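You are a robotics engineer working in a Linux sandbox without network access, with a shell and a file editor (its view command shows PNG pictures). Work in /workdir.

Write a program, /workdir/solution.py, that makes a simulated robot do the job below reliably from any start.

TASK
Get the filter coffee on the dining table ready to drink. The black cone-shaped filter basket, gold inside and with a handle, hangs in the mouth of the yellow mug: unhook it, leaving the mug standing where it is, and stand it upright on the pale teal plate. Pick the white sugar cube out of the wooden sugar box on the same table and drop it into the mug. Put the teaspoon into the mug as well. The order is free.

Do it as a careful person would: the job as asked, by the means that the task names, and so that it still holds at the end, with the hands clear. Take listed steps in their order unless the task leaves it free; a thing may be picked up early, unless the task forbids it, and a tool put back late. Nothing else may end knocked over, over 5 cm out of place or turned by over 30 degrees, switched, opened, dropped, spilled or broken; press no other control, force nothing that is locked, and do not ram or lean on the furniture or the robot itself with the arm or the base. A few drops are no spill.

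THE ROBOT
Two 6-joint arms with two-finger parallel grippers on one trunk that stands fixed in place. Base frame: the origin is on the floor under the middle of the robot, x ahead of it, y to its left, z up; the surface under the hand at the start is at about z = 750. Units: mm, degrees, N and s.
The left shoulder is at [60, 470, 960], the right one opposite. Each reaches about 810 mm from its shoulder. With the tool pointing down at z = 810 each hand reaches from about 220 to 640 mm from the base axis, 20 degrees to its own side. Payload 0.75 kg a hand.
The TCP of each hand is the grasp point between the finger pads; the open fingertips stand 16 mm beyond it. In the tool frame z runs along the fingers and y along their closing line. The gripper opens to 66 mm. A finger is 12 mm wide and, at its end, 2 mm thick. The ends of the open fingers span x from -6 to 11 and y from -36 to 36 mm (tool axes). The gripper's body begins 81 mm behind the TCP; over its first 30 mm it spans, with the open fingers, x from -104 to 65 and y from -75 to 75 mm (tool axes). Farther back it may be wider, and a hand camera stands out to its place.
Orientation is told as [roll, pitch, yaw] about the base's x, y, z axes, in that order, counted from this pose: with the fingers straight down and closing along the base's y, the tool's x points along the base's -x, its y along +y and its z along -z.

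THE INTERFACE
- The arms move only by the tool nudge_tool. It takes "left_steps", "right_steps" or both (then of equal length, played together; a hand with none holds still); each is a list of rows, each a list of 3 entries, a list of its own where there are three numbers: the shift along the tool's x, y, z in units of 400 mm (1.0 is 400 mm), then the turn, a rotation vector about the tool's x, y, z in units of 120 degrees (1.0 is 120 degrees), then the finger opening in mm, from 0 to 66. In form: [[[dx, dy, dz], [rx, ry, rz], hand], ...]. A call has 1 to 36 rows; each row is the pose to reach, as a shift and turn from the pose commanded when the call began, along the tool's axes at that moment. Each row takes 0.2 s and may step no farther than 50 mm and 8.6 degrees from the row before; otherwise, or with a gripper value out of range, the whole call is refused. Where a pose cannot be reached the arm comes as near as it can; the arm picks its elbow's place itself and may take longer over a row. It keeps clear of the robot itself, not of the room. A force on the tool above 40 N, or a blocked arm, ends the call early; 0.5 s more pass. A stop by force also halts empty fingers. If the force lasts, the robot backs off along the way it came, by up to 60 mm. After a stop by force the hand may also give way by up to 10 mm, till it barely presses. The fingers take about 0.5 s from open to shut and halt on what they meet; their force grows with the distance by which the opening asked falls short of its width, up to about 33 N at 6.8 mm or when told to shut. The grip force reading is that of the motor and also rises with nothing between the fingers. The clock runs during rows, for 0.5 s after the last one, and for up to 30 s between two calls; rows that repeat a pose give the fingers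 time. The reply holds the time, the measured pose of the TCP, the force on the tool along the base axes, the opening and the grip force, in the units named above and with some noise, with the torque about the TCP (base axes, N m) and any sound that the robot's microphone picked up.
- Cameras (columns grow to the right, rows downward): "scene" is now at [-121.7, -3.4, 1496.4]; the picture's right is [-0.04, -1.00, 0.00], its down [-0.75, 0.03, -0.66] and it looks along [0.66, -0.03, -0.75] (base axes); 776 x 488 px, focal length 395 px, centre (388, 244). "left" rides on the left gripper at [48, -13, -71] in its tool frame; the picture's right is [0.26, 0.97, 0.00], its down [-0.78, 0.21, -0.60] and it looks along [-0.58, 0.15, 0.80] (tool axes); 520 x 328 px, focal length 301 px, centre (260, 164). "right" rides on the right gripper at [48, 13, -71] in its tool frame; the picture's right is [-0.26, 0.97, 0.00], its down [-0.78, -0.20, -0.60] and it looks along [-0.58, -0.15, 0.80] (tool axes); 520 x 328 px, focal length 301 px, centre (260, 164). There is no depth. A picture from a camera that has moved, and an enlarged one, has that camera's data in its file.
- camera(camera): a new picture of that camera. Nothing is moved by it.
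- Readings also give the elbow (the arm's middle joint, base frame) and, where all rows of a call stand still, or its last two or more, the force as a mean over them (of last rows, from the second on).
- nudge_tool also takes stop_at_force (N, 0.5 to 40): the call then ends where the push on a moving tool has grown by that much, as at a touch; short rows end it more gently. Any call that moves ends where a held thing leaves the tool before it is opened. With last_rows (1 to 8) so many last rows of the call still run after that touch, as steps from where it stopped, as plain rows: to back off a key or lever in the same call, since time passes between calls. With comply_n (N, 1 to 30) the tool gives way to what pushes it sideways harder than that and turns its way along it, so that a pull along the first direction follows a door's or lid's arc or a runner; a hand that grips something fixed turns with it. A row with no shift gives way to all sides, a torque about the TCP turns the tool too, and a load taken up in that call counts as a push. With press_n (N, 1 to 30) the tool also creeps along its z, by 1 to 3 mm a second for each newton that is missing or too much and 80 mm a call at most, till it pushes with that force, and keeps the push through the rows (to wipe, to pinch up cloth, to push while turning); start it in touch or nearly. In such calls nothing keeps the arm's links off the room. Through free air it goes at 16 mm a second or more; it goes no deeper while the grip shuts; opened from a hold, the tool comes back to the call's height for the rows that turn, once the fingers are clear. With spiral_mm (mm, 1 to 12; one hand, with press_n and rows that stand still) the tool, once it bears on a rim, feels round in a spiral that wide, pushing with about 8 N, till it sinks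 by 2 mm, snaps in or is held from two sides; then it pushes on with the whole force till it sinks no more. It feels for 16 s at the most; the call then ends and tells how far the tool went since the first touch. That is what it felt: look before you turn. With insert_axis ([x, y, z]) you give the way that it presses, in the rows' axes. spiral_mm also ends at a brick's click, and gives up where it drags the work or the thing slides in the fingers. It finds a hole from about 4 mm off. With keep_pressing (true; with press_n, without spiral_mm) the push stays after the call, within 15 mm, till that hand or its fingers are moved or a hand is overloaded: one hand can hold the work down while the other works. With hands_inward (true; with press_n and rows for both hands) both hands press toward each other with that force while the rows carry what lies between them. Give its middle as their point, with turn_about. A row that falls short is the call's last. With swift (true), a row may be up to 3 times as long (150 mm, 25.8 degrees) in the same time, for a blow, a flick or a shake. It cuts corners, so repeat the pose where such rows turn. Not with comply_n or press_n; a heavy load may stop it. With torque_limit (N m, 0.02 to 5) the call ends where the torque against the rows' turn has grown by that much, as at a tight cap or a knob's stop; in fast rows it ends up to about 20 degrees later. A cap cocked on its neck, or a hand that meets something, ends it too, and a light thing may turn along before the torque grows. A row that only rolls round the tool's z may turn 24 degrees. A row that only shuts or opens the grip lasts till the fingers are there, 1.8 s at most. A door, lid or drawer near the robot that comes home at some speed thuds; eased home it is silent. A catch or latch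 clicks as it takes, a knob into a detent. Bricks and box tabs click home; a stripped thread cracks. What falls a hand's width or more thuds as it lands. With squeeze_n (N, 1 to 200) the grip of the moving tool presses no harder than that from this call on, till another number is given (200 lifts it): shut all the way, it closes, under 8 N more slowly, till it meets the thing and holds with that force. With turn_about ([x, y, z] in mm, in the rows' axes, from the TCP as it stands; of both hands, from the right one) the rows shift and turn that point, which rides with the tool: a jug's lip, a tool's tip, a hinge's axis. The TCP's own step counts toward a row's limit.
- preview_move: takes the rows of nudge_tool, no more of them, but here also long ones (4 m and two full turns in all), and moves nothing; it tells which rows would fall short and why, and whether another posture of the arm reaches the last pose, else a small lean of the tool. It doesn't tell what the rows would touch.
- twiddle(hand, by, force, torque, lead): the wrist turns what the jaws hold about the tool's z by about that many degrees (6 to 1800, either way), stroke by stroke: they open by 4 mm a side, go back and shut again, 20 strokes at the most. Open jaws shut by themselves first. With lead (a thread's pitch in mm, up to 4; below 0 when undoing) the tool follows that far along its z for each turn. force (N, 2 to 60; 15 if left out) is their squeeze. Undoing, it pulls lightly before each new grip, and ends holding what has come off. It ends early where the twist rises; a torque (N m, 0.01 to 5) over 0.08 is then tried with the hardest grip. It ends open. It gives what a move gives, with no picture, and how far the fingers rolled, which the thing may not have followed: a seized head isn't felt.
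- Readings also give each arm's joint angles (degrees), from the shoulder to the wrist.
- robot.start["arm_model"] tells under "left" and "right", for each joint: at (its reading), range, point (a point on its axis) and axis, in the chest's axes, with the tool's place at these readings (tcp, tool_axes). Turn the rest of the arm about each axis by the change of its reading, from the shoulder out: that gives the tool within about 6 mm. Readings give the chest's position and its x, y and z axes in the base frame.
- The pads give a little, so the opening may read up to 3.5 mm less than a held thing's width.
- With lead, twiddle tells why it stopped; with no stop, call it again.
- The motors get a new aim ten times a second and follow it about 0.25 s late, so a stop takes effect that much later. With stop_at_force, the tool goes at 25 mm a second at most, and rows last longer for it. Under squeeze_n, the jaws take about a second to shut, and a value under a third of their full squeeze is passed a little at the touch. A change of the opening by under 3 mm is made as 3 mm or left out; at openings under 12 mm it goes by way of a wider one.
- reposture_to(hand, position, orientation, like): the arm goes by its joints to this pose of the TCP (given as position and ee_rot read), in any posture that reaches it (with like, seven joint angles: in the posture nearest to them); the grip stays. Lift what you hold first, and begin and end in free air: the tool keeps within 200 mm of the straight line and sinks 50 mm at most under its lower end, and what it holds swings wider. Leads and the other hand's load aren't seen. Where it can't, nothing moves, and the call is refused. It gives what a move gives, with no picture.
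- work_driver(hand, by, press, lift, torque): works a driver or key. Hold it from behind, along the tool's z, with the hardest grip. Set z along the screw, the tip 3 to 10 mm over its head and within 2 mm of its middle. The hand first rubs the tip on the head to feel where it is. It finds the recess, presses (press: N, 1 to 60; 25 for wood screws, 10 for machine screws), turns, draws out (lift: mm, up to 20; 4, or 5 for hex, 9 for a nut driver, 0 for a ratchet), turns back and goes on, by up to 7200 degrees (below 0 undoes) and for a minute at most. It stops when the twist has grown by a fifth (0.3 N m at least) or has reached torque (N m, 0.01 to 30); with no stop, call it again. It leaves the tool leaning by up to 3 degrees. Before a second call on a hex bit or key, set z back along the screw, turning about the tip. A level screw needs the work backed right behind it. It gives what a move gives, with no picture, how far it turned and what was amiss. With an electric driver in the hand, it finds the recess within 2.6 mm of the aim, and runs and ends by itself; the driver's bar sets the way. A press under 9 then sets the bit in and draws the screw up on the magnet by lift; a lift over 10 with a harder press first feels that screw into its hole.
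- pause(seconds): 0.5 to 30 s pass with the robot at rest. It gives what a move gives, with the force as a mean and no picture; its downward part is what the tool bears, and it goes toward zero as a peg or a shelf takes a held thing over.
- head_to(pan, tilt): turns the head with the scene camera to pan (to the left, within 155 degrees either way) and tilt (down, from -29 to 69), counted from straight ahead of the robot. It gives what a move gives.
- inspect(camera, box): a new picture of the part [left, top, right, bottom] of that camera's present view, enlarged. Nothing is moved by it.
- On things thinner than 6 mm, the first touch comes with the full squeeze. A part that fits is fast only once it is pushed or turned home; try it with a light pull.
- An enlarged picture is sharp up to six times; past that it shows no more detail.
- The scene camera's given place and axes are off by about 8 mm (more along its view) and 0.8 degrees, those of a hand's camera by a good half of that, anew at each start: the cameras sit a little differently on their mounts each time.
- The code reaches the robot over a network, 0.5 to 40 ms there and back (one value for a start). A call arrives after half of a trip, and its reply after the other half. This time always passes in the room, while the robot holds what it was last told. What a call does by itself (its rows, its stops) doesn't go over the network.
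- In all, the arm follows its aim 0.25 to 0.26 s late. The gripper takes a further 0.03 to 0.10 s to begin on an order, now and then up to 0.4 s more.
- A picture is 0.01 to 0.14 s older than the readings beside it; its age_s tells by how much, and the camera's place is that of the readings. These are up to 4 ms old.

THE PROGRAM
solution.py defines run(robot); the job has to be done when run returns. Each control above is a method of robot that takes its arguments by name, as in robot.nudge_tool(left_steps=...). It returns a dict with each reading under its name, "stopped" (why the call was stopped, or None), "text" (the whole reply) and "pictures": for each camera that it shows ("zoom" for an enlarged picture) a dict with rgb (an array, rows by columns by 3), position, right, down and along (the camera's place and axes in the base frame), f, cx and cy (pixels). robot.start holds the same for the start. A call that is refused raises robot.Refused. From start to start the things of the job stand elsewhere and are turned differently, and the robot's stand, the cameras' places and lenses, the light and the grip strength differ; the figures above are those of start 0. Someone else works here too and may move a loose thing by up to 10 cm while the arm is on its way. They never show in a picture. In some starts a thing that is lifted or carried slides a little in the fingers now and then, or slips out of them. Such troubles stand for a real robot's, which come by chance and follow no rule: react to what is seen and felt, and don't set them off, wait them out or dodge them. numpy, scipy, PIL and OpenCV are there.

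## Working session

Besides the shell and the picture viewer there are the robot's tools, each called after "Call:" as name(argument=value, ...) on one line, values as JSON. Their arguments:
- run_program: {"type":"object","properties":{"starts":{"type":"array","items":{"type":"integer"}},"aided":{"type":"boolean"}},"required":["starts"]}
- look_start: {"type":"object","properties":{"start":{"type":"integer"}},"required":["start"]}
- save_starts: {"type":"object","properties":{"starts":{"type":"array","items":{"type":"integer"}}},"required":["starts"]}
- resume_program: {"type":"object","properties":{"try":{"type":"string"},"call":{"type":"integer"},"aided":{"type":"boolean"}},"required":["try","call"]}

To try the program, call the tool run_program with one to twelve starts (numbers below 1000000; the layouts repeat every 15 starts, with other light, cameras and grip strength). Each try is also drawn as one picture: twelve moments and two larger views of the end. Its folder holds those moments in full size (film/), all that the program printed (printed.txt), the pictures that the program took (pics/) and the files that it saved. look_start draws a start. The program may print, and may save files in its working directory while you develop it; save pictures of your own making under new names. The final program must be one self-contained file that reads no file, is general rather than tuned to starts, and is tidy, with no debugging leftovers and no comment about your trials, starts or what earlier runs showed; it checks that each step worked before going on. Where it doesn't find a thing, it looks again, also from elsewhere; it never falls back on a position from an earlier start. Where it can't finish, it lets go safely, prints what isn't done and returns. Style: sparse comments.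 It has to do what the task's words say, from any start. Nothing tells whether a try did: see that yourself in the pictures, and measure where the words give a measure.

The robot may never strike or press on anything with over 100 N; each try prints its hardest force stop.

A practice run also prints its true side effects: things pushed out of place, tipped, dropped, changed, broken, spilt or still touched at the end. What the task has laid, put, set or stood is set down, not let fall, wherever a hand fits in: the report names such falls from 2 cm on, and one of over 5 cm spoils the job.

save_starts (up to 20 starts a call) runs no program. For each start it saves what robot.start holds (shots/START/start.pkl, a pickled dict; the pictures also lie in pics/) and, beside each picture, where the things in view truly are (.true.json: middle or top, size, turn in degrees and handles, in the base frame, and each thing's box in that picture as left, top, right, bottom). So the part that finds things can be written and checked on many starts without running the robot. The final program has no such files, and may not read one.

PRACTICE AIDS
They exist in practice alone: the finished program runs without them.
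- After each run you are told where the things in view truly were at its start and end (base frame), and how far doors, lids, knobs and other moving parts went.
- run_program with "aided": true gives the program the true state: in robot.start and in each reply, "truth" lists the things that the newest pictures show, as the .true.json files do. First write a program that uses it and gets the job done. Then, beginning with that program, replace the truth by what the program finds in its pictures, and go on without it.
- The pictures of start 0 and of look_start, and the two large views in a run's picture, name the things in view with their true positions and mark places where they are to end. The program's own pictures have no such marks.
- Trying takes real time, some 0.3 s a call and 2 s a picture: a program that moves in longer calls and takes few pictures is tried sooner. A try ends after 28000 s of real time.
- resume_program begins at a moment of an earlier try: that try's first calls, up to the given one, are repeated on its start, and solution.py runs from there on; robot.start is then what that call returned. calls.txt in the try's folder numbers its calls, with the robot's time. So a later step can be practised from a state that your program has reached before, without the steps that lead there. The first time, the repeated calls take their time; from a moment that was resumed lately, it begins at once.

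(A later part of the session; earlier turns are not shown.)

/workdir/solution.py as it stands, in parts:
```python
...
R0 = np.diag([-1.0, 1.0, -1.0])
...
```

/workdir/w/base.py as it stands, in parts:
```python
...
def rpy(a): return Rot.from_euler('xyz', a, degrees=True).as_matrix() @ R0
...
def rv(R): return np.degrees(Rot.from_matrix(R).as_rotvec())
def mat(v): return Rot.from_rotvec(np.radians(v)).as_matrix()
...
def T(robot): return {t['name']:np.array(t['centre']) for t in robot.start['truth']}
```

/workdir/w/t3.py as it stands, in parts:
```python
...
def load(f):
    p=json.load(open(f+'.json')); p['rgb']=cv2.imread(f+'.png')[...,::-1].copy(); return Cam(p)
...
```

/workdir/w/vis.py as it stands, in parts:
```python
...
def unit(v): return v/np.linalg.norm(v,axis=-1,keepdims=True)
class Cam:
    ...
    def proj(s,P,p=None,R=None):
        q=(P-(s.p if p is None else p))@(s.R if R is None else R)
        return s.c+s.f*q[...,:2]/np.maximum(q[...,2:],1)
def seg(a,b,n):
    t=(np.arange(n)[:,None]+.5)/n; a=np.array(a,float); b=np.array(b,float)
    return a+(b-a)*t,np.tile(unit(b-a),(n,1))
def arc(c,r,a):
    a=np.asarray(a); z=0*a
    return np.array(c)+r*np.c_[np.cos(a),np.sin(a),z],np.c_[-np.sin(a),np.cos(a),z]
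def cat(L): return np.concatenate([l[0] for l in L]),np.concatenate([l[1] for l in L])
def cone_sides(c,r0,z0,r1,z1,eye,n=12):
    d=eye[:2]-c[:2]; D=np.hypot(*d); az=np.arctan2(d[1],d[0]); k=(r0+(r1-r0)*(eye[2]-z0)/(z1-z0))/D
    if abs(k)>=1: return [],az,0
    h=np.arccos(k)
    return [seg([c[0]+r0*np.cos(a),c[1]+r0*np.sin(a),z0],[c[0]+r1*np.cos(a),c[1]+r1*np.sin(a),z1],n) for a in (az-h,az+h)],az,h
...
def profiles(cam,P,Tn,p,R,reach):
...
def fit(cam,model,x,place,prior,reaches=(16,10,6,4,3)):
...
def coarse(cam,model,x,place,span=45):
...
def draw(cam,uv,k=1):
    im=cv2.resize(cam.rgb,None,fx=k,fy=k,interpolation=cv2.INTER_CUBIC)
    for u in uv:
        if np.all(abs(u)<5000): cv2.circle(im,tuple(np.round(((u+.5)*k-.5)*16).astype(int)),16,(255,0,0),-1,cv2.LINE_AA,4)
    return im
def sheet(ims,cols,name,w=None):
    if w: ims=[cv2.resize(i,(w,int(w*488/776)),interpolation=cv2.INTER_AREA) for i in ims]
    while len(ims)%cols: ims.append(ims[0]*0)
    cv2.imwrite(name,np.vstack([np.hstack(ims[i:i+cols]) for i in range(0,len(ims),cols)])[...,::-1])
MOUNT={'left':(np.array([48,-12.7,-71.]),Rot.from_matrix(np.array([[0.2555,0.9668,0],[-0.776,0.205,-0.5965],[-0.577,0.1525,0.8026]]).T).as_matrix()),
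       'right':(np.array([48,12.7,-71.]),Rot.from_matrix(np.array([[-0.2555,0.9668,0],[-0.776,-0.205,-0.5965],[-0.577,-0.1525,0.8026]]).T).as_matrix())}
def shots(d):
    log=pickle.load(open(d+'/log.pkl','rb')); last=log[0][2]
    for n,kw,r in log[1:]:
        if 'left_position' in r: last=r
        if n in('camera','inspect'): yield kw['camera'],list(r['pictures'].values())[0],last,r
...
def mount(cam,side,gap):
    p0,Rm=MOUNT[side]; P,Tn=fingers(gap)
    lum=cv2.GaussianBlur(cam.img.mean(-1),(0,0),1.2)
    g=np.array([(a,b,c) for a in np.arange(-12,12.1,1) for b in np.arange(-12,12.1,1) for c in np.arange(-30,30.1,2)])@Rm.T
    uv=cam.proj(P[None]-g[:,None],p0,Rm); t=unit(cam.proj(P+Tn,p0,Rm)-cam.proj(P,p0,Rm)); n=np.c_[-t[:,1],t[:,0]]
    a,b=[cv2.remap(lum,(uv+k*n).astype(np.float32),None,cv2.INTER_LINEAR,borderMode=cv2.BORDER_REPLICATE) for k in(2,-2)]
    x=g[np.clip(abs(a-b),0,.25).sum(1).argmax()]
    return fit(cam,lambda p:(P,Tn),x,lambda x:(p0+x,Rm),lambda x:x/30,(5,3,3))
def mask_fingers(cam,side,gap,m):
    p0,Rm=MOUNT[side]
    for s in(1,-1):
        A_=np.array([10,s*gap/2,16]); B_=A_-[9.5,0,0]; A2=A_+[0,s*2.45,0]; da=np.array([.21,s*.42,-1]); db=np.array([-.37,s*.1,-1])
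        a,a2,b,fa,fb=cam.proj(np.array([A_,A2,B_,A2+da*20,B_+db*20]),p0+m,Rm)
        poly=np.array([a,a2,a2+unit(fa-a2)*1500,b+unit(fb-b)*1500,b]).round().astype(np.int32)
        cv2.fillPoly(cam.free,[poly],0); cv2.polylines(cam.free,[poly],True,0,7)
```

```bash
cd /workdir; cat > w/t5.py <<'EOF'
exec(open('/workdir/w/vis.py').read())
from scipy.sparse import lil_matrix
names='mx ro ri zt rb zb mr mb bl bw il iw fl fw bt pr pz bx'.split()
g0=np.array([-14,57,55,922,43,842,38,38,85,55,77,47,85,55,803,95,765.5,0]); gs=np.array([5,1,3,3,5,3,1,3,2,2,4,4,2,2,3,.2,1.5,1])
def model(t,g,eye):
    d=dict(zip(names,g)); L=[]
    c=t['yellow mug']*[1,1,0]+[d['mx'],0,0]
    s,az,h=cone_sides(c,d['rb'],d['zb'],d['ro'],d['zt'],eye); L+=s if s else [seg([0,0,0],[0,0,1],12)]*2
    L.append(arc(c+[0,0,d['zt']],d['ri'],np.linspace(0,2*np.pi,50)))
    L.append(arc(c+[0,0,d['zb']],d['rb'],az+np.linspace(-h,h,16)*.9))
    s,az,h=cone_sides(c,d['mr'],758,d['mr'],820,eye); L+=s
    L.append(arc(c+[0,0,751],d['mb'],az+np.linspace(-h,h,12)*.9))
    L.append(arc(t['teal plate']*[1,1,0]+[0,0,d['pz']],d['pr'],np.linspace(0,2*np.pi,60)))
    c=t['sugar cube'][:2]+[15+d['bx'],0]; sq=np.array([(1,1),(-1,1),(-1,-1),(1,-1)])
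    o=lambda a:[*(c+a*[d['bl'],d['bw']]),d['bt']]; i_=lambda a:[*(c+a*[d['il'],d['iw']]),d['bt']]; f=lambda a:[*(c+a*[d['fl'],d['fw']]),750]
    fr=[((sq[i]+sq[(i+1)%4])/2)@(eye[:2]-(t['sugar cube'][:2]+[15,0]+sq[i]*[85,55]))>0 for i in range(4)]
    for i in range(4):
        a,b=sq[i],sq[(i+1)%4]
        L+=[seg(f(a),f(b),14),seg(i_(a),i_(b),14)] if fr[i] else [seg(o(a),o(b),14)]
        if fr[i]!=fr[i-1]: L.append(seg(f(a),o(a),8))
    return cat(L)
V=[]
for d in sys.argv[1:]:
    mm={}
    for side,p,last,r in shots(d):
        if side=='scene':
            t={t['name']:np.array(t['centre']) for t in r['truth']}; continue
        if last[side+'_finger_gap']<60: continue
        cam=Cam(p); tcp=np.array(last[side+'_position'])
        if side not in mm: mm[side]=mount(cam,side,66)[0]
        mask_fingers(cam,side,66,mm[side]); p0,Rm=MOUNT[side]; R=cam.R@Rm.T
        tip=np.array([5,0,16.]); tw=tcp+R@tip
        def place(x,R=R,tw=tw,o=p0+mm[side]-tip,Rm=Rm):
            Rt=mat(x[3:])@R
            return tw+x[:3]+Rt@o,Rt@Rm
        md=lambda e:model(t,g0,e)
        pc,Rc=coarse(cam,md,np.zeros(6),place)
        Rt=Rc@Rm.T; x=np.r_[pc-Rt@(p0+mm[side]-tip)-tw,rv(Rt@R.T)]
        x,n,N,sd=fit(cam,md,x,place,lambda x:np.r_[x[:3]/6,x[3:]/4],(10,8,6,4,3,3))
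        V.append(dict(cam=cam,t=t,place=place,x=x,eye=place(x)[0],side=side,d=d,last=last,R=R))
g=g0.copy(); G_=len(g)
for reach in(8,6,5,4,3,3):
    for v in V:
        P,Tn=model(v['t'],g,v['eye']); uv,n,st,ok=profiles(v['cam'],P,Tn,*v['place'](v['x']),reach)
        k=np.clip(st.argmax(1),1,2*reach-1); j=np.arange(len(k)); a,b,cc=st[j,k-1],st[j,k],st[j,k+1]
        v['m']=(uv+(k-reach+np.clip((a-cc)/(2*(a-2*b+cc)-1e-9),-.5,.5))[:,None]*n,n,ok&(b>.02))
    def rr(v,g,x):
        t,n,ok=v['m']; r=(((v['cam'].proj(model(v['t'],g,v['eye'])[0],*v['place'](x))-t)*n).sum(1))[ok]
        return np.r_[np.sign(r)*np.sqrt(np.log1p((r/(reach/4))**2)),x[:3]/8,x[3:]/5]
    for it in range(3):
        H=np.diag(1/gs**2); b=(g-g0)/gs**2; keep=[]
        for v in V:
            r=rr(v,g,v['x']); Jg=np.array([(rr(v,g+e*.01,v['x'])-r)/.01 for e in np.eye(G_)]).T; Jx=np.array([(rr(v,g,v['x']+e*.002)-r)/.002 for e in np.eye(6)]).T
            Ci=np.linalg.inv(Jx.T@Jx); B=Jg.T@Jx; H+=Jg.T@Jg-B@Ci@B.T; b+=Jg.T@r-B@Ci@Jx.T@r; keep.append((Ci,B,Jx.T@r))
        dg=-np.linalg.solve(H,b); g=g+dg
        for v,(Ci,B,c) in zip(V,keep): v['x']=v['x']-Ci@(c+B.T@dg); v['sd']=np.sqrt(np.diag(Ci))
    print({k:round(v,1) for k,v in zip(names,g.tolist())})
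out=[]
for v in V:
    s=v['side']; x=v['x']; r=rr(v,g,x)[:-6]
    print(v['d'][-1],s[0],np.array(v['last'][s+'_position']).round().astype(int),'q',np.array(v['last'][s+'_joint angles'])[[0,1,3,4,5,6]].round().astype(int),'dtip',x[:3],'rot',x[3:],'tool',v['R'].T@x[3:],(abs(r)<1).sum(),len(r))
    out.append((v['d'],s,v['last'],x,v['sd'],(abs(r)<1).mean()))
pickle.dump(out,open('w/errs.pkl','wb'))
sheet([draw(v['cam'],v['cam'].proj(model(v['t'],g,v['eye'])[0],*v['place'](v['x']))) for v in V[2:25:2]],3,'w/a.png')
EOF
python3 w/t5.py runs/004_start*
```

```text
{'mx': -13.0, 'ro': 59.0, 'ri': 56.6, 'zt': 921.3, 'rb': 42.4, 'zb': 841.5, 'mr': 37.5, 'mb': 35.3, 'bl': 84.7, 'bw': 53.8, 'il': 80.4, 'iw': 48.7, 'fl': 85.9, 'fw': 55.2, 'bt': 803.6, 'pr': 94.8, 'pz': 764.4, 'bx': 1.5}
{'mx': -12.7, 'ro': 59.3, 'ri': 56.8, 'zt': 921.4, 'rb': 42.3, 'zb': 841.4, 'mr': 37.5, 'mb': 35.1, 'bl': 84.5, 'bw': 53.8, 'il': 80.2, 'iw': 48.7, 'fl': 85.7, 'fw': 55.2, 'bt': 803.7, 'pr': 94.9, 'pz': 764.3, 'bx': 1.5}
{'mx': -12.6, 'ro': 59.5, 'ri': 56.9, 'zt': 921.6, 'rb': 42.3, 'zb': 841.4, 'mr': 37.5, 'mb': 35.0, 'bl': 84.3, 'bw': 53.9, 'il': 79.9, 'iw': 48.7, 'fl': 85.5, 'fw': 55.2, 'bt': 803.7, 'pr': 95.0, 'pz': 764.4, 'bx': 1.3}
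{'mx': -12.5, 'ro': 59.5, 'ri': 56.8, 'zt': 921.6, 'rb': 42.2, 'zb': 841.4, 'mr': 37.5, 'mb': 35.0, 'bl': 84.3, 'bw': 54.0, 'il': 79.8, 'iw': 48.6, 'fl': 85.4, 'fw': 55.1, 'bt': 803.7, 'pr': 95.0, 'pz': 764.4, 'bx': 1.4}
{'mx': -12.4, 'ro': 59.5, 'ri': 56.8, 'zt': 921.8, 'rb': 42.2, 'zb': 841.5, 'mr': 37.5, 'mb': 34.9, 'bl': 84.4, 'bw': 54.0, 'il': 80.0, 'iw': 48.6, 'fl': 85.5, 'fw': 55.2, 'bt': 803.9, 'pr': 95.0, 'pz': 764.5, 'bx': 1.6}
{'mx': -12.4, 'ro': 59.5, 'ri': 56.8, 'zt': 921.9, 'rb': 42.2, 'zb': 841.6, 'mr': 37.5, 'mb': 34.9, 'bl': 84.5, 'bw': 54.1, 'il': 80.0, 'iw': 48.6, 'fl': 85.5, 'fw': 55.2, 'bt': 804.0, 'pr': 95.1, 'pz': 764.6, 'bx': 1.7}
0 l [ 353  204 1030] q [42  7 87  0 86 22] dtip [ 2.1  5.5 -2.4] rot [ 3.1 -2.7 -0. ] tool [-3.8 -1.5  0. ] 72 105
0 l [383 144 980] q [45 21 77  0 82 45] dtip [ 4.1  1.9 -1.7] rot [ 3.8 -2.5  0.3] tool [-3.8 -2.5 -0.3] 96 128
0 l [432 141 930] q [42 30 71  0 79 42] dtip [ 4.7  4.2 -1. ] rot [ 3.3 -2.2 -0.2] tool [-3.3 -2.2  0.2] 83 106
0 l [435 141 874] q [44 30 82 -7 62 47] dtip [ 5.6  1.4 -0. ] rot [ 3.8 -1.8 -0.6] tool [-3.7 -1.8  1.1] 70 87
0 l [396 141 877] q [ 52  21 101 -26  47  69] dtip [ 6.  -1.5  1.4] rot [ 2.9 -2.1 -0.7] tool [-2.4 -2.1  1.8] 81 97
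0 l [394 143 912] q [ 53  18  99 -25  52  66] dtip [ 5.7 -1.2  2.2] rot [ 3.  -2.4 -0.5] tool [-2.5 -2.4  1.7] 74 90
0 l [397 138 896] q [ 53  19 101 -27  47  69] dtip [ 5.4 -1.1  1.9] rot [ 2.9 -2.3 -0.8] tool [-2.3 -2.3  2. ] 85 99
0 l [397 138 866] q [ 53  22 103 -29  43  72] dtip [ 5.7 -1.7  1.9] rot [ 2.8 -2.2 -0.9] tool [-2.1 -2.2  2.1] 81 101
0 l [392 144 872] q [ 53  21 102 -28  46  70] dtip [ 6.  -2.3  1.2] rot [ 3.1 -2.3 -0.7] tool [-2.5 -2.3  1.9] 78 95
0 l [410 220 914] q [ 36  14 101   0  57   0] dtip [ 3.5  0.6 -2.1] rot [ 3.8 -1.9 -1. ] tool [-4.   0.7  1.6] 87 90
0 l [414 247 921] q [ 31   2 120   5  29  -8] dtip [ 0.1 -3.7 -1.2] rot [ 4.1 -1.2 -1.4] tool [-2.9  1.4  3.1] 94 100
0 l [552 308 928] q [ 14  33  68  11  77 -78] dtip [-0.4 -0.2  3.3] rot [ 4.6 -0.8 -0.1] tool [-0.7  4.6  0.3] 113 145
0 l [553 261 929] q [ 19  36  62  10  79 -72] dtip [ 2.2 -0.6  1.4] rot [ 4.6 -0.8 -0.2] tool [-0.8  4.6  0.3] 121 137
0 l [507 190 963] q [  30   18   90    7   45 -103] dtip [ 1.9 -4.2 -2. ] rot [ 4.1 -0.6 -0.9] tool [2.1 2.7 2.5] 133 150
0 l [505 190 963] q [  30   17   90    7   45 -163] dtip [ 0.8 -3.1 -4.5] rot [ 3.7 -0.3 -1. ] tool [ 3.  -0.8  2.3] 92 107
0 l [504 189 963] q [  31   17   90    6   45 -175] dtip [ 1.1 -2.3 -3.7] rot [ 3.7 -0.4 -0.9] tool [ 2.8 -1.3  2.3] 82 127
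0 l [504 187 965] q [  31   17   90    6   45 -175] dtip [-1.4  1.2 -1.1] rot [ 3.3 -1.5 -0.5] tool [ 2.9 -0.1  2.1] 75 126
0 r [ 303 -204 1018] q [48  1 97  0 82  3] dtip [0.6 7.8 0.3] rot [ 3.7 -0.4  1.1] tool [-2.4 -2.9 -1.1] 169 209
0 r [ 341 -163  999] q [48  5 96  0 69  3] dtip [1.2 7.2 2.3] rot [ 3.5 -0.5  1.3] tool [-2.3 -2.9 -0.9] 167 202
0 r [ 346 -160  940] q [ 48   5 110  -1  47   3] dtip [2.7 6.8 4.9] rot [ 3.2 -0.8  1. ] tool [-2.  -2.8 -0.4] 133 170
0 r [ 276 -229  895] q [ 49 -11 142  -6  20   9] dtip [-0.9  8.8  8.3] rot [ 2.6 -0.9 -0.1] tool [-1.  -2.4  0.7] 107 174
0 r [ 472 -278  898] q [ 16  20  96  23  59 -85] dtip [3.2 3.2 2.3] rot [ 1.6 -2.7 -1.4] tool [ 3.1 -1.6  0.3] 138 202
0 r [ 278 -229  993] q [ 48 -11 116   0  65   3] dtip [0.6 7.  2.7] rot [ 3.5 -0.6  1. ] tool [-2.2 -2.9 -0.6] 158 194
0 r [ 302 -202 1018] q [48  0 98  0 81  3] dtip [1.1 7.6 0.3] rot [ 3.8 -0.4  1.2] tool [-2.4 -3.  -1.2] 165 205
0 r [ 304 -201 1019] q [48  1 97  0 82  3] dtip [0.7 7.8 0.8] rot [ 3.7 -0.3  1.1] tool [-2.4 -2.8 -1. ] 172 206
1 l [ 403  205 1031] q [38 15 76  0 89 18] dtip [-5.8 -0.8  0.5] rot [-1.  -1.2 -0.1] tool [ 0.5 -1.4  0.1] 96 129
1 l [433 144 980] q [41 29 64  0 87 41] dtip [-2.3 -6.7  1.1] rot [ 0.4 -0.9  0.5] tool [-0.4 -0.9 -0.5] 110 148
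1 l [481 141 930] q [38 40 55  0 86 38] dtip [-1.1 -1.   1. ] rot [-1.1 -0.9 -0.1] tool [ 1.1 -0.9  0.1] 107 128
1 l [484 143 870] q [40 38 70 -7 67 42] dtip [ 1.  -2.7  1.9] rot [-0.6 -0.   0.2] tool [ 0.6 -0.  -0.3] 75 97
1 l [444 142 874] q [ 48  27  92 -25  48  62] dtip [ 0.5 -2.6  1.1] rot [-0.5  0.1  0.4] tool [ 0.3  0.1 -0.5] 91 107
1 l [443 142 909] q [ 48  24  90 -23  54  59] dtip [-1.1 -2.4 -0.3] rot [-0.4 -0.4  0.2] tool [ 0.3 -0.4 -0.3] 97 115
1 l [447 138 897] q [ 48  24  92 -25  49  62] dtip [-0.9 -1.4  1.6] rot [-0.5 -0.4  0.1] tool [ 0.4 -0.4 -0.3] 95 115
1 l [447 138 866] q [ 48  27  94 -27  44  65] dtip [-0.7 -1.6  2. ] rot [-0.5 -0.2  0.2] tool [ 0.4 -0.2 -0.4] 93 110
1 l [442 143 870] q [ 48  27  93 -25  48  62] dtip [-0.9 -2.5 -0.3] rot [-0.4 -0.2  0.3] tool [ 0.2 -0.2 -0.4] 87 106
1 l [460 221 912] q [32 21 90  1 61 -4] dtip [-0.5 -3.   1.3] rot [-0.6 -1.   0.2] tool [-0.1 -1.1 -0.2] 98 105
1 l [464 249 917] q [ 27  10 111   8  32 -14] dtip [ 0.5 -3.2  3.5] rot [ 0.5 -1.1  0.2] tool [-1.  -0.6  0.3] 94 102
1 l [603 307 928] q [ 13  46  43  10  88 -77] dtip [ 0.5 -2.7  6.8] rot [-0.  -1.1  0.1] tool [-1.1 -0.   0.1] 135 151
1 l [602 261 929] q [ 18  51  34  10  91 -72] dtip [ 0.5 -2.5  5.2] rot [ 0.1 -1.  -0.3] tool [-1.   0.1  0.5] 123 135
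1 l [556 192 961] q [  27   26   77    8   50 -106] dtip [ 1.4 -2.7  3.6] rot [ 0.2 -0.2  0. ] tool [-0.   0.3  0.1] 153 168
1 l [556 190 961] q [  27   26   77    8   50 -166] dtip [-0.  -2.4  2. ] rot [ 0.2 -0.3  0. ] tool [0.3 0.2 0.2] 99 117
1 l [555 190 961] q [  28   26   77    8   50 -175] dtip [ 0.1 -1.8  1.5] rot [ 0.1 -0.3 -0.1] tool [0.2 0.2 0.2] 100 120
1 l [554 189 961] q [  28   26   77    8   50 -176] dtip [ 0.3 -1.2  1.3] rot [ 0.1 -0.4 -0.1] tool [0.1 0.3 0.2] 102 122
1 r [ 353 -205 1013] q [43  8 89 -1 84 -2] dtip [ 3.2 -6.4  0.7] rot [1.2 2.1 0.7] tool [-2.3  0.6 -0.7] 153 207
1 r [ 393 -166  992] q [43 13 86 -1 72 -2] dtip [ 3.7 -5.7 -0.6] rot [1.  2.1 1.2] tool [-2.3  0.8 -0.9] 161 206
1 r [ 394 -162  932] q [ 43  12 102   0  49  -2] dtip [ 6.2 -4.3  0.7] rot [0.6 2.2 0.7] tool [-2.1  1.1 -0.1] 142 176
1 r [ 325 -234  890] q [ 41  -4 136   3  21  -7] dtip [ 7.4 -4.3  1. ] rot [0.4 2.3 0.2] tool [-1.8  1.3  0.7] 112 185
1 r [ 522 -282  894] q [ 15  29  83  20  65 -83] dtip [1.8 0.1 2.3] rot [2.  1.6 0.5] tool [-1.6 -2.   0.1] 141 218
1 r [ 329 -229  987] q [ 42  -4 109   0  66  -3] dtip [ 5.  -5.2 -0.8] rot [1.3 2.  0.9] tool [-2.5  0.5 -0.5] 149 192
1 r [ 353 -204 1012] q [43  8 89 -1 83 -2] dtip [ 2.9 -5.1 -0.2] rot [1.4 1.9 0.9] tool [-2.4  0.4 -1. ] 164 212
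1 r [ 354 -202 1013] q [43  8 88 -1 84 -2] dtip [ 3.8 -4.5 -0. ] rot [1.2 2.2 1. ] tool [-2.4  0.6 -1. ] 161 209
6 l [ 354  154 1028] q [47 14 77  0 88 27] dtip [-1.4  4.3 -4.5] rot [-1.  -1.  -6.7] tool [ 0.6 -1.2  6.7] 105 161
6 l [385  95 979] q [49 29 64  0 87 49] dtip [-1.3 -0.8  1.1] rot [ 0.5 -0.4 -6.1] tool [-0.5 -0.4  6.1] 88 127
6 l [431  94 929] q [45 38 58  0 84 45] dtip [-0.1  1.5  1.4] rot [ 0.  -0.4 -6.4] tool [-0.1 -0.4  6.4] 73 95
6 l [434  93 871] q [48 37 71 -8 67 50] dtip [ 1.2 -0.1  0.7] rot [ 1.8  0.2 -5.9] tool [-1.   0.1  6.1] 62 83
6 l [397  92 875] q [ 56  28  90 -26  53  70] dtip [ 0.6  0.6 -0.3] rot [ 3.5  0.1 -5.1] tool [-1.2  0.   6. ] 69 94
6 l [393  94 908] q [ 57  25  88 -25  57  68] dtip [-0.   0.3  0.2] rot [ 3.4 -0.1 -5.1] tool [-1.  -0.2  6.1] 74 99
6 l [395  88 896] q [ 57  26  90 -26  53  71] dtip [ 0.6  0.9 -0.3] rot [ 3.6 -0.4 -5.1] tool [-1.  -0.3  6.2] 76 98
6 l [394  89 867] q [ 57  28  92 -28  48  73] dtip [ 1.3  0.6 -0.4] rot [ 3.9 -0.4 -5. ] tool [-1.4 -0.3  6.1] 71 98
6 l [393  94 869] q [ 57  28  91 -27  52  71] dtip [ 0.5 -1.   0.5] rot [ 4.   0.1 -4.8] tool [-1.7 -0.   6. ] 67 95
6 l [411 170 913] q [41 19 93 -1 60  6] dtip [ 0.1 -0.9  0.3] rot [ 1.1 -1.1 -6.2] tool [-0.6 -0.3  6.3] 107 122
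6 l [414 199 920] q [ 38   7 114  -3  30   5] dtip [ 0.3 -0.8  1.6] rot [ 3.5 -2.5 -5.3] tool [-1.2 -0.   6.7] 93 102
6 l [551 259 928] q [ 20  36  62  10  79 -72] dtip [-0.4 -1.6  8. ] rot [ 0.7 -1.7 -6.2] tool [-0.5  0.8  6.4] 124 159
6 l [551 209 928] q [ 25  41  54  10  81 -67] dtip [ 1.6 -2.2  5.6] rot [ 0.7 -1.3 -6.5] tool [-0.1  0.7  6.6] 120 158
6 l [507 140 962] q [ 36  23  82   3  48 -96] dtip [ 2.1 -2.9  2.4] rot [ 3.  -1.4 -6. ] tool [0.9 0.  6.8] 135 158
6 l [505 139 962] q [  36   22   82    3   47 -156] dtip [ 1.  -1.2 -0.6] rot [ 2.9 -1.1 -5.8] tool [ 0.4 -1.1  6.5] 104 128
6 l [504 140 962] q [  36   22   82    3   47 -170] dtip [-2.2  6.9  1.3] rot [ 1.8 -1.9 -4.9] tool [-0.1  0.3  5.5] 80 127
6 l [504 137 963] q [  36   22   82    2   47 -170] dtip [-2.4  6.5  2. ] rot [ 2.1 -2.  -4.9] tool [0.1 0.2 5.7] 76 127
6 r [ 304 -251 1020] q [ 42  -6 104   0  81  -3] dtip [0.6 2.2 0.4] rot [ 3.6  3.1 -0. ] tool [-4.8 -0.3  0.1] 161 211
6 r [ 340 -212  997] q [ 42  -1 104   0  68  -2] dtip [1.3 2.  1. ] rot [ 3.2  3.  -0.4] tool [-4.2 -0.2  1.1] 151 203
6 r [ 345 -209  940] q [ 42  -1 117   1  45  -4] dtip [4.5 0.1 1.6] rot [ 2.9  2.6 -1.1] tool [-3.3 -0.2  2.3] 128 165
6 r [ 275 -274  896] q [ 41 -18 148   6  21  -9] dtip [ 9.8 -5.   3.8] rot [ 2.3  2.5 -1.4] tool [-2.3  0.2  2.9] 109 166
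6 r [ 470 -328  898] q [ 10  18 100  24  60 -91] dtip [3.3 4.7 4.3] rot [ 4.   0.2 -2.6] tool [ 0.7 -4.   2.5] 143 200
6 r [ 280 -281  994] q [ 40 -18 122   1  66  -6] dtip [-0.2  2.1  2.1] rot [ 3.5  2.7 -0.5] tool [-4.2 -0.6  1.2] 144 196
6 r [ 304 -253 1017] q [ 42  -6 106   0  80  -3] dtip [0.2 3.2 1.2] rot [ 3.5  3.2 -0.2] tool [-4.7 -0.2  0.3] 150 208
6 r [ 305 -252 1018] q [ 42  -6 105   0  81  -3] dtip [0.1 2.9 0.7] rot [ 3.5  3.2 -0.2] tool [-4.7 -0.2  0.2] 156 209
```

View /workdir/w/a.png

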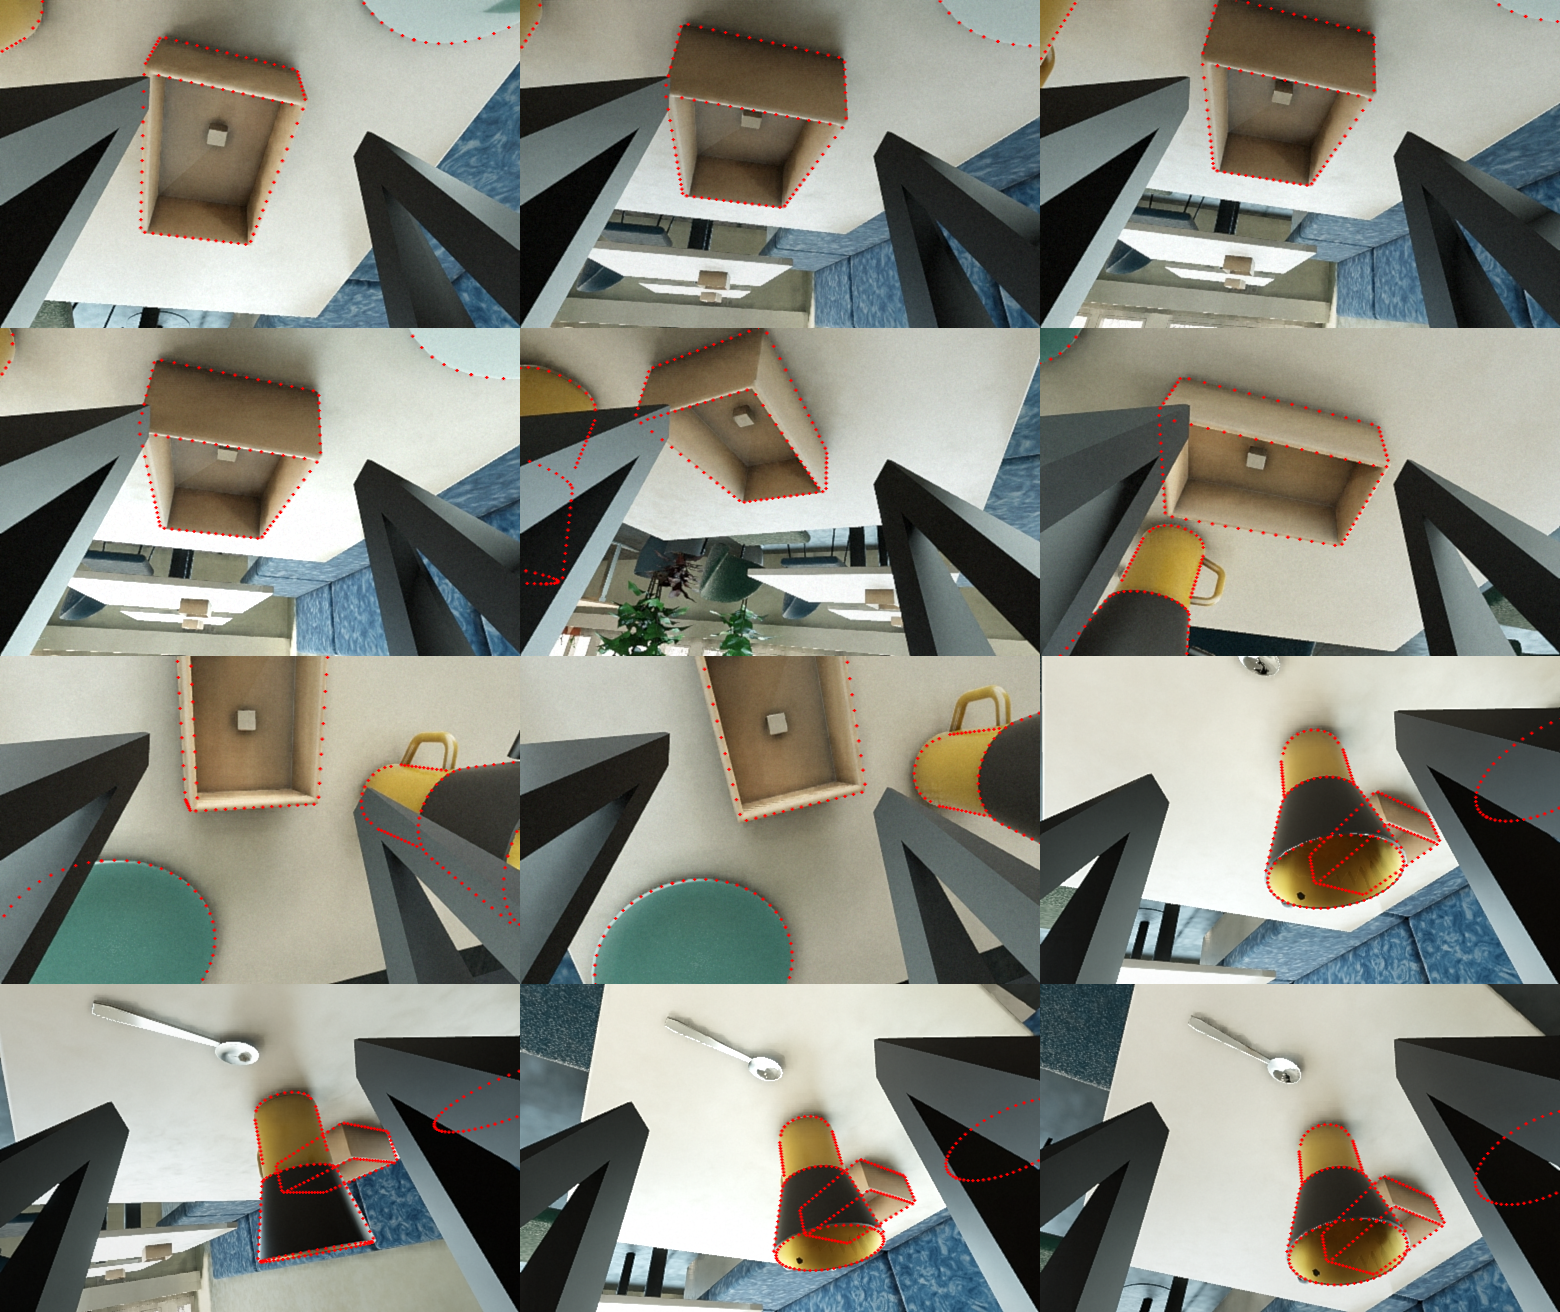

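```bash
cd /workdir; cat > w/t6.py <<'EOF'
exec(open('/workdir/w/vis.py').read())
E=pickle.load(open('w/errs.pkl','rb'))
def axes(side,p,R):
    S=np.array([60,470 if side=='left' else -470,960.]); w=p-200*R[:,2]; d=w-S; u=unit(d*[1,1,0]); a=np.cross([0,0,1],u)
    D=np.linalg.norm(d); al=np.arccos((305.9**2+D*D-300**2)/(2*305.9*D)); e=S+305.9*mat(-a*np.degrees(al))@unit(d)
    f=unit(w-e); b=unit(np.cross(f,R[:,2]))
    return [(np.array([0,0,1.]),S),(a,S),(a,e),(f,w),(b,w),(R[:,2],w)]
for d in sorted({e[0] for e in E}):
  for side in('left','right'):
    rows=[e for e in E if e[0]==d and e[1]==side and e[5]>.6]
    Jr=[];Jt=[];yr=[];yt=[];Jc=[]
    for _,_,last,x,sd,q in rows:
        p=np.array(last[side+'_position']); R=rpy(last[side+'_ee_rot']); ax=axes(side,p,R); tip=p+R@[5,0,16]
        Jr.append(np.array([a for a,_ in ax]).T); Jt.append(np.array([np.cross(a,tip-o)*np.pi/180 for a,o in ax]).T); yr.append(x[3:]); yt.append(x[:3]); Jc.append(R)
    Jr,Jt,yr,yt,Jc=map(np.concatenate,(Jr,Jt,yr,yt,Jc))
    dl=np.linalg.solve(Jr.T@Jr+np.diag([.5,.5,.5,.01,.01,.01]),Jr.T@yr)
    print(d[-1],side,'rot only',dl,'rms',(yr-Jr@dl).std().round(2),'of',np.sqrt((yr**2).mean()).round(2),'| const shift rms',(yt.reshape(-1,3)-yt.reshape(-1,3).mean(0)).std(0))
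    n=len(yr); J=np.r_[np.c_[Jr,np.zeros((n,6))]*4,np.c_[Jt,np.tile(np.eye(3),(n//3,1)),Jc]]; y=np.r_[yr*4,yt]
    dl=np.linalg.solve(J.T@J+np.diag([.3]*6+[.01]*6),J.T@y); r=y-J@dl
    print('     joint model',dl,'rms rot %.2f pos %.2f'%(r[:n].std()/4,r[n:].std()))
EOF
python3 w/t6.py; python3 - <<'EOF'
import pickle
l=pickle.load(open('/workdir/runs/004_start0/log.pkl','rb'))
for n,kw,r in l:
    if n=='nudge_tool':
        t=[x for x in r['text'].split('\n') if not x.startswith(('left_','right_','chest','head','time')) and 'joints allow' not in x]
        if t: print(r['stopped'],t)
print(list(l[1][2].keys()))
EOF
```

```text
0 left rot only [ 0.5 -0.1 -0.1  4.2  1.3 -0.3] rms 0.36 of 2.39 | const shift rms [2.2 2.6 2.2]
     joint model [  0.2  -1.2   1.    4.1   1.2  -0.5   1.1 -17.2  -4.5   0.9   2.2   0.4] rms rot 0.37 pos 1.62
0 right rot only [-0.1  0.4  0.4  2.2 -3.7 -1.6] rms 0.19 of 2.1 | const shift rms [1.2 1.6 2.5]
     joint model [-0.4  0.3  0.8  2.1 -4.  -1.8 -5.8 -6.5 13.7 -3.1  0.6  8.1] rms rot 0.18 pos 1.19
1 left rot only [ 0.4 -0.3 -0.3  0.  -0.1  0.3] rms 0.34 of 0.51 | const shift rms [1.6 1.3 1.8]
     joint model [ 0.4 -1.2  0.7 -0.1 -0.1  0.4 -1.1 -6.6 -4.   0.7  0.2  1.5] rms rot 0.34 pos 1.39
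1 right rot only [ 0.7  0.1  0.1  2.4  0.7 -0.6] rms 0.25 of 1.46 | const shift rms [1.7 1.8 0.9]
     joint model [  0.7   0.1  -0.2   2.3   0.9  -0.6  14.  -20.1   7.2  -5.    5.    7.6] rms rot 0.25 pos 0.94
6 left rot only [ 0.8 -0.5 -0.5  0.3  1.3  7. ] rms 0.46 of 3.68 | const shift rms [1.1 2.4 2.6]
     joint model [  0.6  -1.1   0.1   0.2   1.3   6.8  -0.5  -7.9 -10.6   0.4   0.6  -2.9] rms rot 0.47 pos 2.14
6 right rot only [ 0.1  0.3  0.3  4.7 -0.7 -0.6] rms 0.32 of 2.58 | const shift rms [3.2 2.8 1.3]
     joint model [ -0.1   0.5   0.3   4.7  -0.7  -0.8   7.6 -17.2  11.7  -5.8   3.    8. ] rms rot 0.32 pos 1.04
None ['left hand out of reach, approached as far as the arm can: row 3 (row 3: joint 6 at its end (1 is at the shoulder); short by 2.0 mm and 7.0 degrees)']
None ['left hand out of reach, approached as far as the arm can: row 1 (row 1: joint 6 at its end (1 is at the shoulder); short by 12.0 mm and 6.0 degrees)']
['stopped', 'text', 'time', 'left_position', 'left_ee_rot', 'left_ft_force', 'left_moment', 'left_finger_gap', 'left_gripper_force', 'left_joint angles', 'left_elbow', 'right_position', 'right_ee_rot', 'right_ft_force', 'right_moment', 'right_finger_gap', 'right_gripper_force', 'right_joint angles', 'right_elbow', "left joints allow a turn about the tool's z of", 'chest position', 'chest axes', 'head pan, tilt', 'truth', 'pictures']
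```

```bash
cd /workdir; cat > w/p1_math.py <<'EOF'
"""Lifts the filter basket off the mug onto the plate, then puts sugar cube and teaspoon into the mug.

Lengths are in mm, angles in degrees, places in the base frame.
"""
import itertools

import cv2
import numpy as np
from scipy.optimize import least_squares
from scipy.spatial.transform import Rotation

UP = np.array([0.0, 0.0, 1.0])
DOWNWARD = np.diag([-1.0, 1.0, -1.0])
TIP = np.array([5.0, 0.0, 16.0])
UPPER_ARM, FOREARM, WRIST_TO_TCP = 305.9, 300.0, 200.0


def unit(v):
    v = np.asarray(v, float)
    return v / np.maximum(np.linalg.norm(v, axis=-1, keepdims=True), 1e-9)


def norm(v):
    return float(np.linalg.norm(v))


def turn(vector):
    return cv2.Rodrigues(np.radians(np.asarray(vector, float)))[0]


def turn_vector(matrix):
    return np.degrees(Rotation.from_matrix(matrix).as_rotvec())


def heading(angle):
    return np.array([np.cos(np.radians(angle)), np.sin(np.radians(angle)), 0.0])


def bearing(v):
    return float(np.degrees(np.arctan2(v[1], v[0])))


def angle_about(a, b, axis):
    return float(np.degrees(np.arctan2(np.cross(a, b) @ axis, a @ b)))


def wrap(angle, period=360):
    return (angle + period / 2) % period - period / 2


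def limit(v, most):
    return v * min(1.0, most / max(norm(v), 1e-9))


def axes(along, closing):
    z = unit(along)
    y = unit(closing - z * (closing @ z))
    return np.c_[np.cross(y, z), y, z]


def leaning(yaw, tilt):
    """Tool axes with the fingers leaning from straight down toward the heading yaw."""
    return turn(UP * yaw) @ turn([0, -tilt, 0]) @ DOWNWARD


EOF
cat > w/p2_arm.py <<'EOF'
class Arm:
    """Moves the middle of the fingertips to true poses, allowing for the errors of the readings."""

    def __init__(self, robot, side):
        self.robot, self.side = robot, side
        self.sign = 1 if side == "left" else -1
        self.shoulder = np.array([60.0, 470.0 * self.sign, 960.0])
        self.error = np.zeros(6)  # shift of the tips, offsets of the three wrist joints
        self.error_info = np.diag(1 / np.array([4.0, 4, 4, 3.5, 3.5, 3.5]) ** 2)
        self.mount = None
        self.note(robot.start)
        self.aim_p, self.aim_R, self.aim_gap = self.p.copy(), self.R.copy(), min(66.0, self.gap)

    def note(self, reply):
        self.p = np.array(reply[self.side + "_position"], float)
        self.R = Rotation.from_euler("xyz", reply[self.side + "_ee_rot"], degrees=True).as_matrix() @ DOWNWARD
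        self.gap = reply[self.side + "_finger_gap"]
        self.force = np.array(reply[self.side + "_ft_force"], float)

    def posture(self, p, R):
        """Distance of the wrist from the shoulder, wrist joint angles and wrist joint axes."""
        z = R[:, 2]
        span = p - WRIST_TO_TCP * z - self.shoulder
        stretch = norm(span)
        hinge = unit([-span[1], span[0], 0.0])
        rise = np.arccos(np.clip((FOREARM**2 + stretch**2 - UPPER_ARM**2) / (2 * FOREARM * stretch), -1, 1))
        forearm = turn(hinge * np.degrees(rise)) @ span / stretch
        bend = unit(np.cross(forearm, z))
        angles = (angle_about(hinge, bend, forearm), angle_about(forearm, z, bend), angle_about(bend, R[:, 1], z))
        return stretch, angles, np.c_[forearm, bend, z]

    def slack(self, tip, R):
        """How far a pose is inside the arm's limits, in mm or degrees; negative outside."""
        stretch, (twist, bend, roll), _ = self.posture(tip - R @ TIP, R)
        return min(598 - stretch, stretch - 190, 85 - abs(twist), bend - 12, 120 - bend, 166 - abs(roll))

    def true_pose(self, error=None):
        error = self.error if error is None else error
        return self.p + self.R @ TIP + error[:3], turn(self.posture(self.p, self.R)[2] @ error[3:]) @ self.R

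    def reading_for(self, tip, R):
        read = R
        for _ in range(3):
            p = tip - self.error[:3] - read @ TIP
            read = turn(-self.posture(p, read)[2] @ self.error[3:]) @ R
        return tip - self.error[:3] - read @ TIP, read

    def between(self, start, end, step, swing):
        """Poses along a straight line, turning the way that the wrist's roll allows."""
        (p0, R0), (p1, R1) = start, end
        whole = turn_vector(R1 @ R0.T)
        roll0, roll1 = self.posture(p0, R0)[1][2], self.posture(p1, R1)[1][2]
        if abs(roll1 - roll0) > 100:
            n = int(max(np.ceil(norm(p1 - p0) / step), np.ceil((abs(roll1 - roll0) + 60) / swing)))
            poses = []
            for t in np.arange(1, n + 1) / n:
                p, z = p0 + t * (p1 - p0), unit(R0[:, 2] * (1 - t) + R1[:, 2] * t)
                bend = self.posture(p, np.c_[z, z, z])[2][:, 1]
                poses.append((p, axes(z, bend) @ turn(UP * (roll0 + t * (roll1 - roll0)))))
            return poses
        n = int(max(1, np.ceil(norm(p1 - p0) / step), np.ceil(norm(whole) / swing)))
        return [(p0 + t * (p1 - p0), turn(t * whole) @ R0) for t in np.arange(1, n + 1) / n]

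    def play(self, poses, gap=None, **options):
        """Runs through poses given as readings; tells whether the arm got there."""
        self.aim_gap = self.aim_gap if gap is None else float(gap)
        fine, at = [], (self.aim_p, self.aim_R)
        for pose in poses:
            fine += self.between(at, pose, 45, 8)
            at = pose
        for first in range(0, len(fine), 36):
            part = fine[first:first + 36]
            rows = [[(self.aim_R.T @ (p - self.aim_p) / 400).tolist(),
                     (turn_vector(self.aim_R.T @ R) / 120).tolist(), self.aim_gap] for p, R in part]
            reply = self.robot.nudge_tool(**{self.side + "_steps": rows}, **options)
            self.note(reply)
            self.aim_p, self.aim_R = part[-1]
            if reply["stopped"] or "out of reach" in reply["text"]:
                self.aim_p, self.aim_R = self.p.copy(), self.R.copy()
                return False
        return True

    def move(self, *stations, gap=None, step=35, swing=7, **options):
        poses, at = [], (self.aim_p, self.aim_R)
        for tip, R in stations:
            poses += self.between(at, self.reading_for(tip, R), step, swing)
            at = poses[-1]
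        return self.play(poses, gap, **options)

    def shift(self, by, step=20, **options):
        return self.play(self.between((self.aim_p, self.aim_R), (self.aim_p + by, self.aim_R), step, 8), **options)

    def settle(self, tip, R, within=1.2, tries=4, weights=(1, 1, 1)):
        """Moves the aim on until the soft joints have brought the tips to the place."""
        for _ in range(tries):
            now, now_R = self.true_pose()
            miss, askew = (tip - now) * weights, turn_vector(R @ now_R.T)
            if norm(miss) < within and norm(askew) < 2:
                break
            aim_R = turn(limit(askew, 4) * 0.6) @ self.aim_R
            if not self.play([(self.aim_p + limit(miss, 15) + (self.aim_R - aim_R) @ TIP, aim_R)]):
                break
        return norm((tip - self.true_pose()[0]) * weights)

    def grip(self, gap, **options):
        self.play([(self.aim_p, self.aim_R)] * 2, gap, **options)
        return self.gap


EOF
cat > w/dev.py <<'EOF'
import pickle
np.set_printoptions(precision=1, suppress=True)
class Log:
    def __init__(s,robot,verbose=True): s._r=robot; s.start=robot.start; s.Refused=robot.Refused; s.log=[('start',{},robot.start)]; s.v=verbose; s.truth=None; s.see(robot.start)
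    def see(s,r):
        if r.get('truth'):
            old=s.truth or {}; s.truth=dict(old)
            for t in r['truth']:
                o=old.get(t['name'])
                if o and (np.abs(np.array(o['centre'])-t['centre']).max()>1.5 or abs(o['tilt']-t['tilt'])>1 or abs(o['yaw']-t['yaw'])>2): print('      *',t['name'],t['centre'],'yaw',t['yaw'],'tilt',t['tilt'],t['foot_top_z']); s.truth[t['name']]=t
                elif not o: s.truth[t['name']]=t
    def __getattr__(s,n):
        f=getattr(s._r,n)
        def g(**kw):
            r=f(**kw); s.log.append((n,kw,r))
            if s.v and n=='nudge_tool':
                for side in('left','right'):
                    if side+'_steps' in kw: print('  #%d t%.1f'%(len(s.log)-1,r['time']),side[0],len(kw[side+'_steps']),r[side+'_position'],r[side+'_ee_rot'],'F',r[side+'_ft_force'],'gap',r[side+'_finger_gap'],r[side+'_gripper_force'])
            if 'time' in r:
                t=[x for x in r['text'].split('\n') if not x.startswith(('left_','right_','chest','head','time')) and 'joints allow' not in x]
                if t or r['stopped']: print('  #%d !!'%(len(s.log)-1),r['stopped'],t)
            s.see(r); return r
        return g
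    def save(s):
        for n,kw,r in s.log:
            for p in (r.get('pictures') or {}).values(): p['rgb']=cv2.imencode('.png',p['rgb'])[1]
        pickle.dump(s.log,open('log.pkl','wb'))
EOF
cat > w/e1.py <<'EOF'
def zoom(robot,P,half=130):
    c=robot.start['pictures']['scene']; q=(np.array(P)-c['position'])@np.c_[c['right'],c['down'],c['along']]
    u,v=c['cx']+c['f']*q[0]/q[2],c['cy']+c['f']*q[1]/q[2]; w=half*c['f']/q[2]
    return robot.inspect(camera='scene',box=[int(u-w),int(v-w*.63),int(u+w),int(v+w*.63)])
def run(robot):
    robot=Log(robot)
    try: job(robot)
    finally: robot.save()
def job(robot):
    L,Rr=Arm(robot,'left'),Arm(robot,'right')
    parkL=(np.array([330,400,1080.]),leaning(0,0)); parkR=(np.array([330,-400,1080.]),leaning(0,0))
    L.move(parkL); Rr.move(parkR); robot.camera(camera='scene')
    T=lambda n:np.array(robot.truth[n]['centre'])
    mug=T('yellow mug')*[1,1,0]-[14,0,0]; out=bearing(mug-L.shoulder)
    e=heading(out+180-55); n=e*np.cos(.21)-UP*np.sin(.21); d=-UP*np.cos(.21)-e*np.sin(.21); t=np.cross(UP,e); t*=np.sign(t@heading(out))
    tau=np.radians(30); z=d*np.cos(tau)+t*np.sin(tau)
    R=axes(z,n*np.sign(n@heading(out+90))); tip=mug+UP*922+e*58+d*22
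    print('slack',L.slack(tip,R),L.slack(tip+UP*40,R),L.posture(tip-R@TIP,R)[:2])
    L.move((tip-z*90,R)); robot.camera(camera='left')
    L.move((tip-z*45,R)); L.settle(tip-z*45,R); robot.camera(camera='left')
    L.move((tip,R),step=12); L.settle(tip,R); robot.camera(camera='left'); zoom(robot,tip)
    L.grip(0); robot.camera(camera='left'); zoom(robot,tip)
    L.shift(UP*35,step=8); zoom(robot,tip)
    plate=T('teal plate')*[1,1,0]; Z=turn(UP*(bearing(plate-L.shoulder)-out)); R2=Z@R; tip2=plate+Z@(tip-mug)+UP*(758-842)
    L.move((tip2+UP*110,R2),step=25); zoom(robot,tip2+UP*60,170)
    L.move((tip2+UP*15,R2),step=15); L.settle(tip2+UP*15,R2); zoom(robot,tip2,170)
    for k in range(8): L.shift(-UP*3); zoom(robot,tip2,170) if k%3==1 else 0
    L.grip(40); zoom(robot,tip2,170)
    L.shift(-R2[:,2]*60); L.shift(UP*60); zoom(robot,mug+UP*800)
    # cube
    cube=T('sugar cube'); R=leaning(0,22); tip=cube*[1,1,0]+UP*760; z=R[:,2]
    print('slack',L.slack(tip,R),L.slack(tip-z*100,R))
    L.move((tip-z*130,R),gap=40); robot.camera(camera='left')
    cube=T('sugar cube'); tip=cube*[1,1,0]+UP*760
    L.move((tip-z*70,R)); L.settle(tip-z*70,R); robot.camera(camera='left')
    L.move((tip-z*20,R),step=15); L.settle(tip-z*20,R); robot.camera(camera='left')
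    L.move((tip,R),step=8); L.settle(tip,R); robot.camera(camera='left')
    L.grip(0); robot.camera(camera='left')
    L.shift(UP*70); L.shift(UP*60); robot.camera(camera='left')
    mug=T('yellow mug')*[1,1,0]-[14,0,0]
    R=leaning(out,42); tip=mug+UP*880
    L.move((tip,R)); L.settle(tip,R); robot.camera(camera='left'); zoom(robot,tip)
    L.move((tip-UP*45,R),step=12); zoom(robot,tip)
    L.grip(30); L.shift(UP*60); L.grip(66); L.shift(-heading(out)*60); robot.camera(camera='left')
    L.move(parkL)
    # spoon
    s=T('teaspoon'); yaw=robot.truth['teaspoon']['yaw']; a=heading(yaw)
    R=leaning(yaw+180,-28); tip=s*[1,1,0]-a*35+UP*752; z=R[:,2]
    print('slack',Rr.slack(tip,R),Rr.posture(tip-R@TIP,R)[:2])
    Rr.move((tip+UP*110,R),gap=40); robot.camera(camera='right')
    s=T('teaspoon'); yaw=robot.truth['teaspoon']['yaw']; a=heading(yaw); R=leaning(yaw+180,-28); tip=s*[1,1,0]-a*35+UP*752
    Rr.move((tip+UP*50,R)); robot.camera(camera='right')
    Rr.move((tip+UP*15,R),step=12); Rr.settle(tip+UP*15,R); robot.camera(camera='right')
    for k in range(8): Rr.shift(-UP*3)
    robot.camera(camera='right'); zoom(robot,tip)
    Rr.grip(0); robot.camera(camera='right')
    Rr.shift(UP*40,step=10); robot.camera(camera='right'); zoom(robot,tip)
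    Rr.shift(UP*120)
    mug=T('yellow mug')*[1,1,0]-[14,0,0]; out=bearing(mug-Rr.shoulder); R2=leaning(out,52); b=R2@R.T@a
    tip2=mug+UP*800-b*55
    print('slack',Rr.slack(tip2,R2),Rr.slack(tip2-b*105,R2),b)
    Rr.move((tip2+UP*110-heading(out)*100,R2),swing=6); zoom(robot,tip2+UP*60,200)
    Rr.move((tip2-b*105,R2)); Rr.settle(tip2-b*105,R2); zoom(robot,tip2+UP*50,170); robot.camera(camera='right')
    Rr.move((tip2,R2),step=12); zoom(robot,tip2); robot.camera(camera='right')
    Rr.grip(40); zoom(robot,tip2); Rr.shift(-R2[:,2]*70); Rr.grip(66); robot.camera(camera='right'); Rr.move(parkR); zoom(robot,tip2)
EOF
cat w/p1_math.py w/p2_arm.py w/dev.py w/e1.py > solution.py
```

```text
(no output)
```

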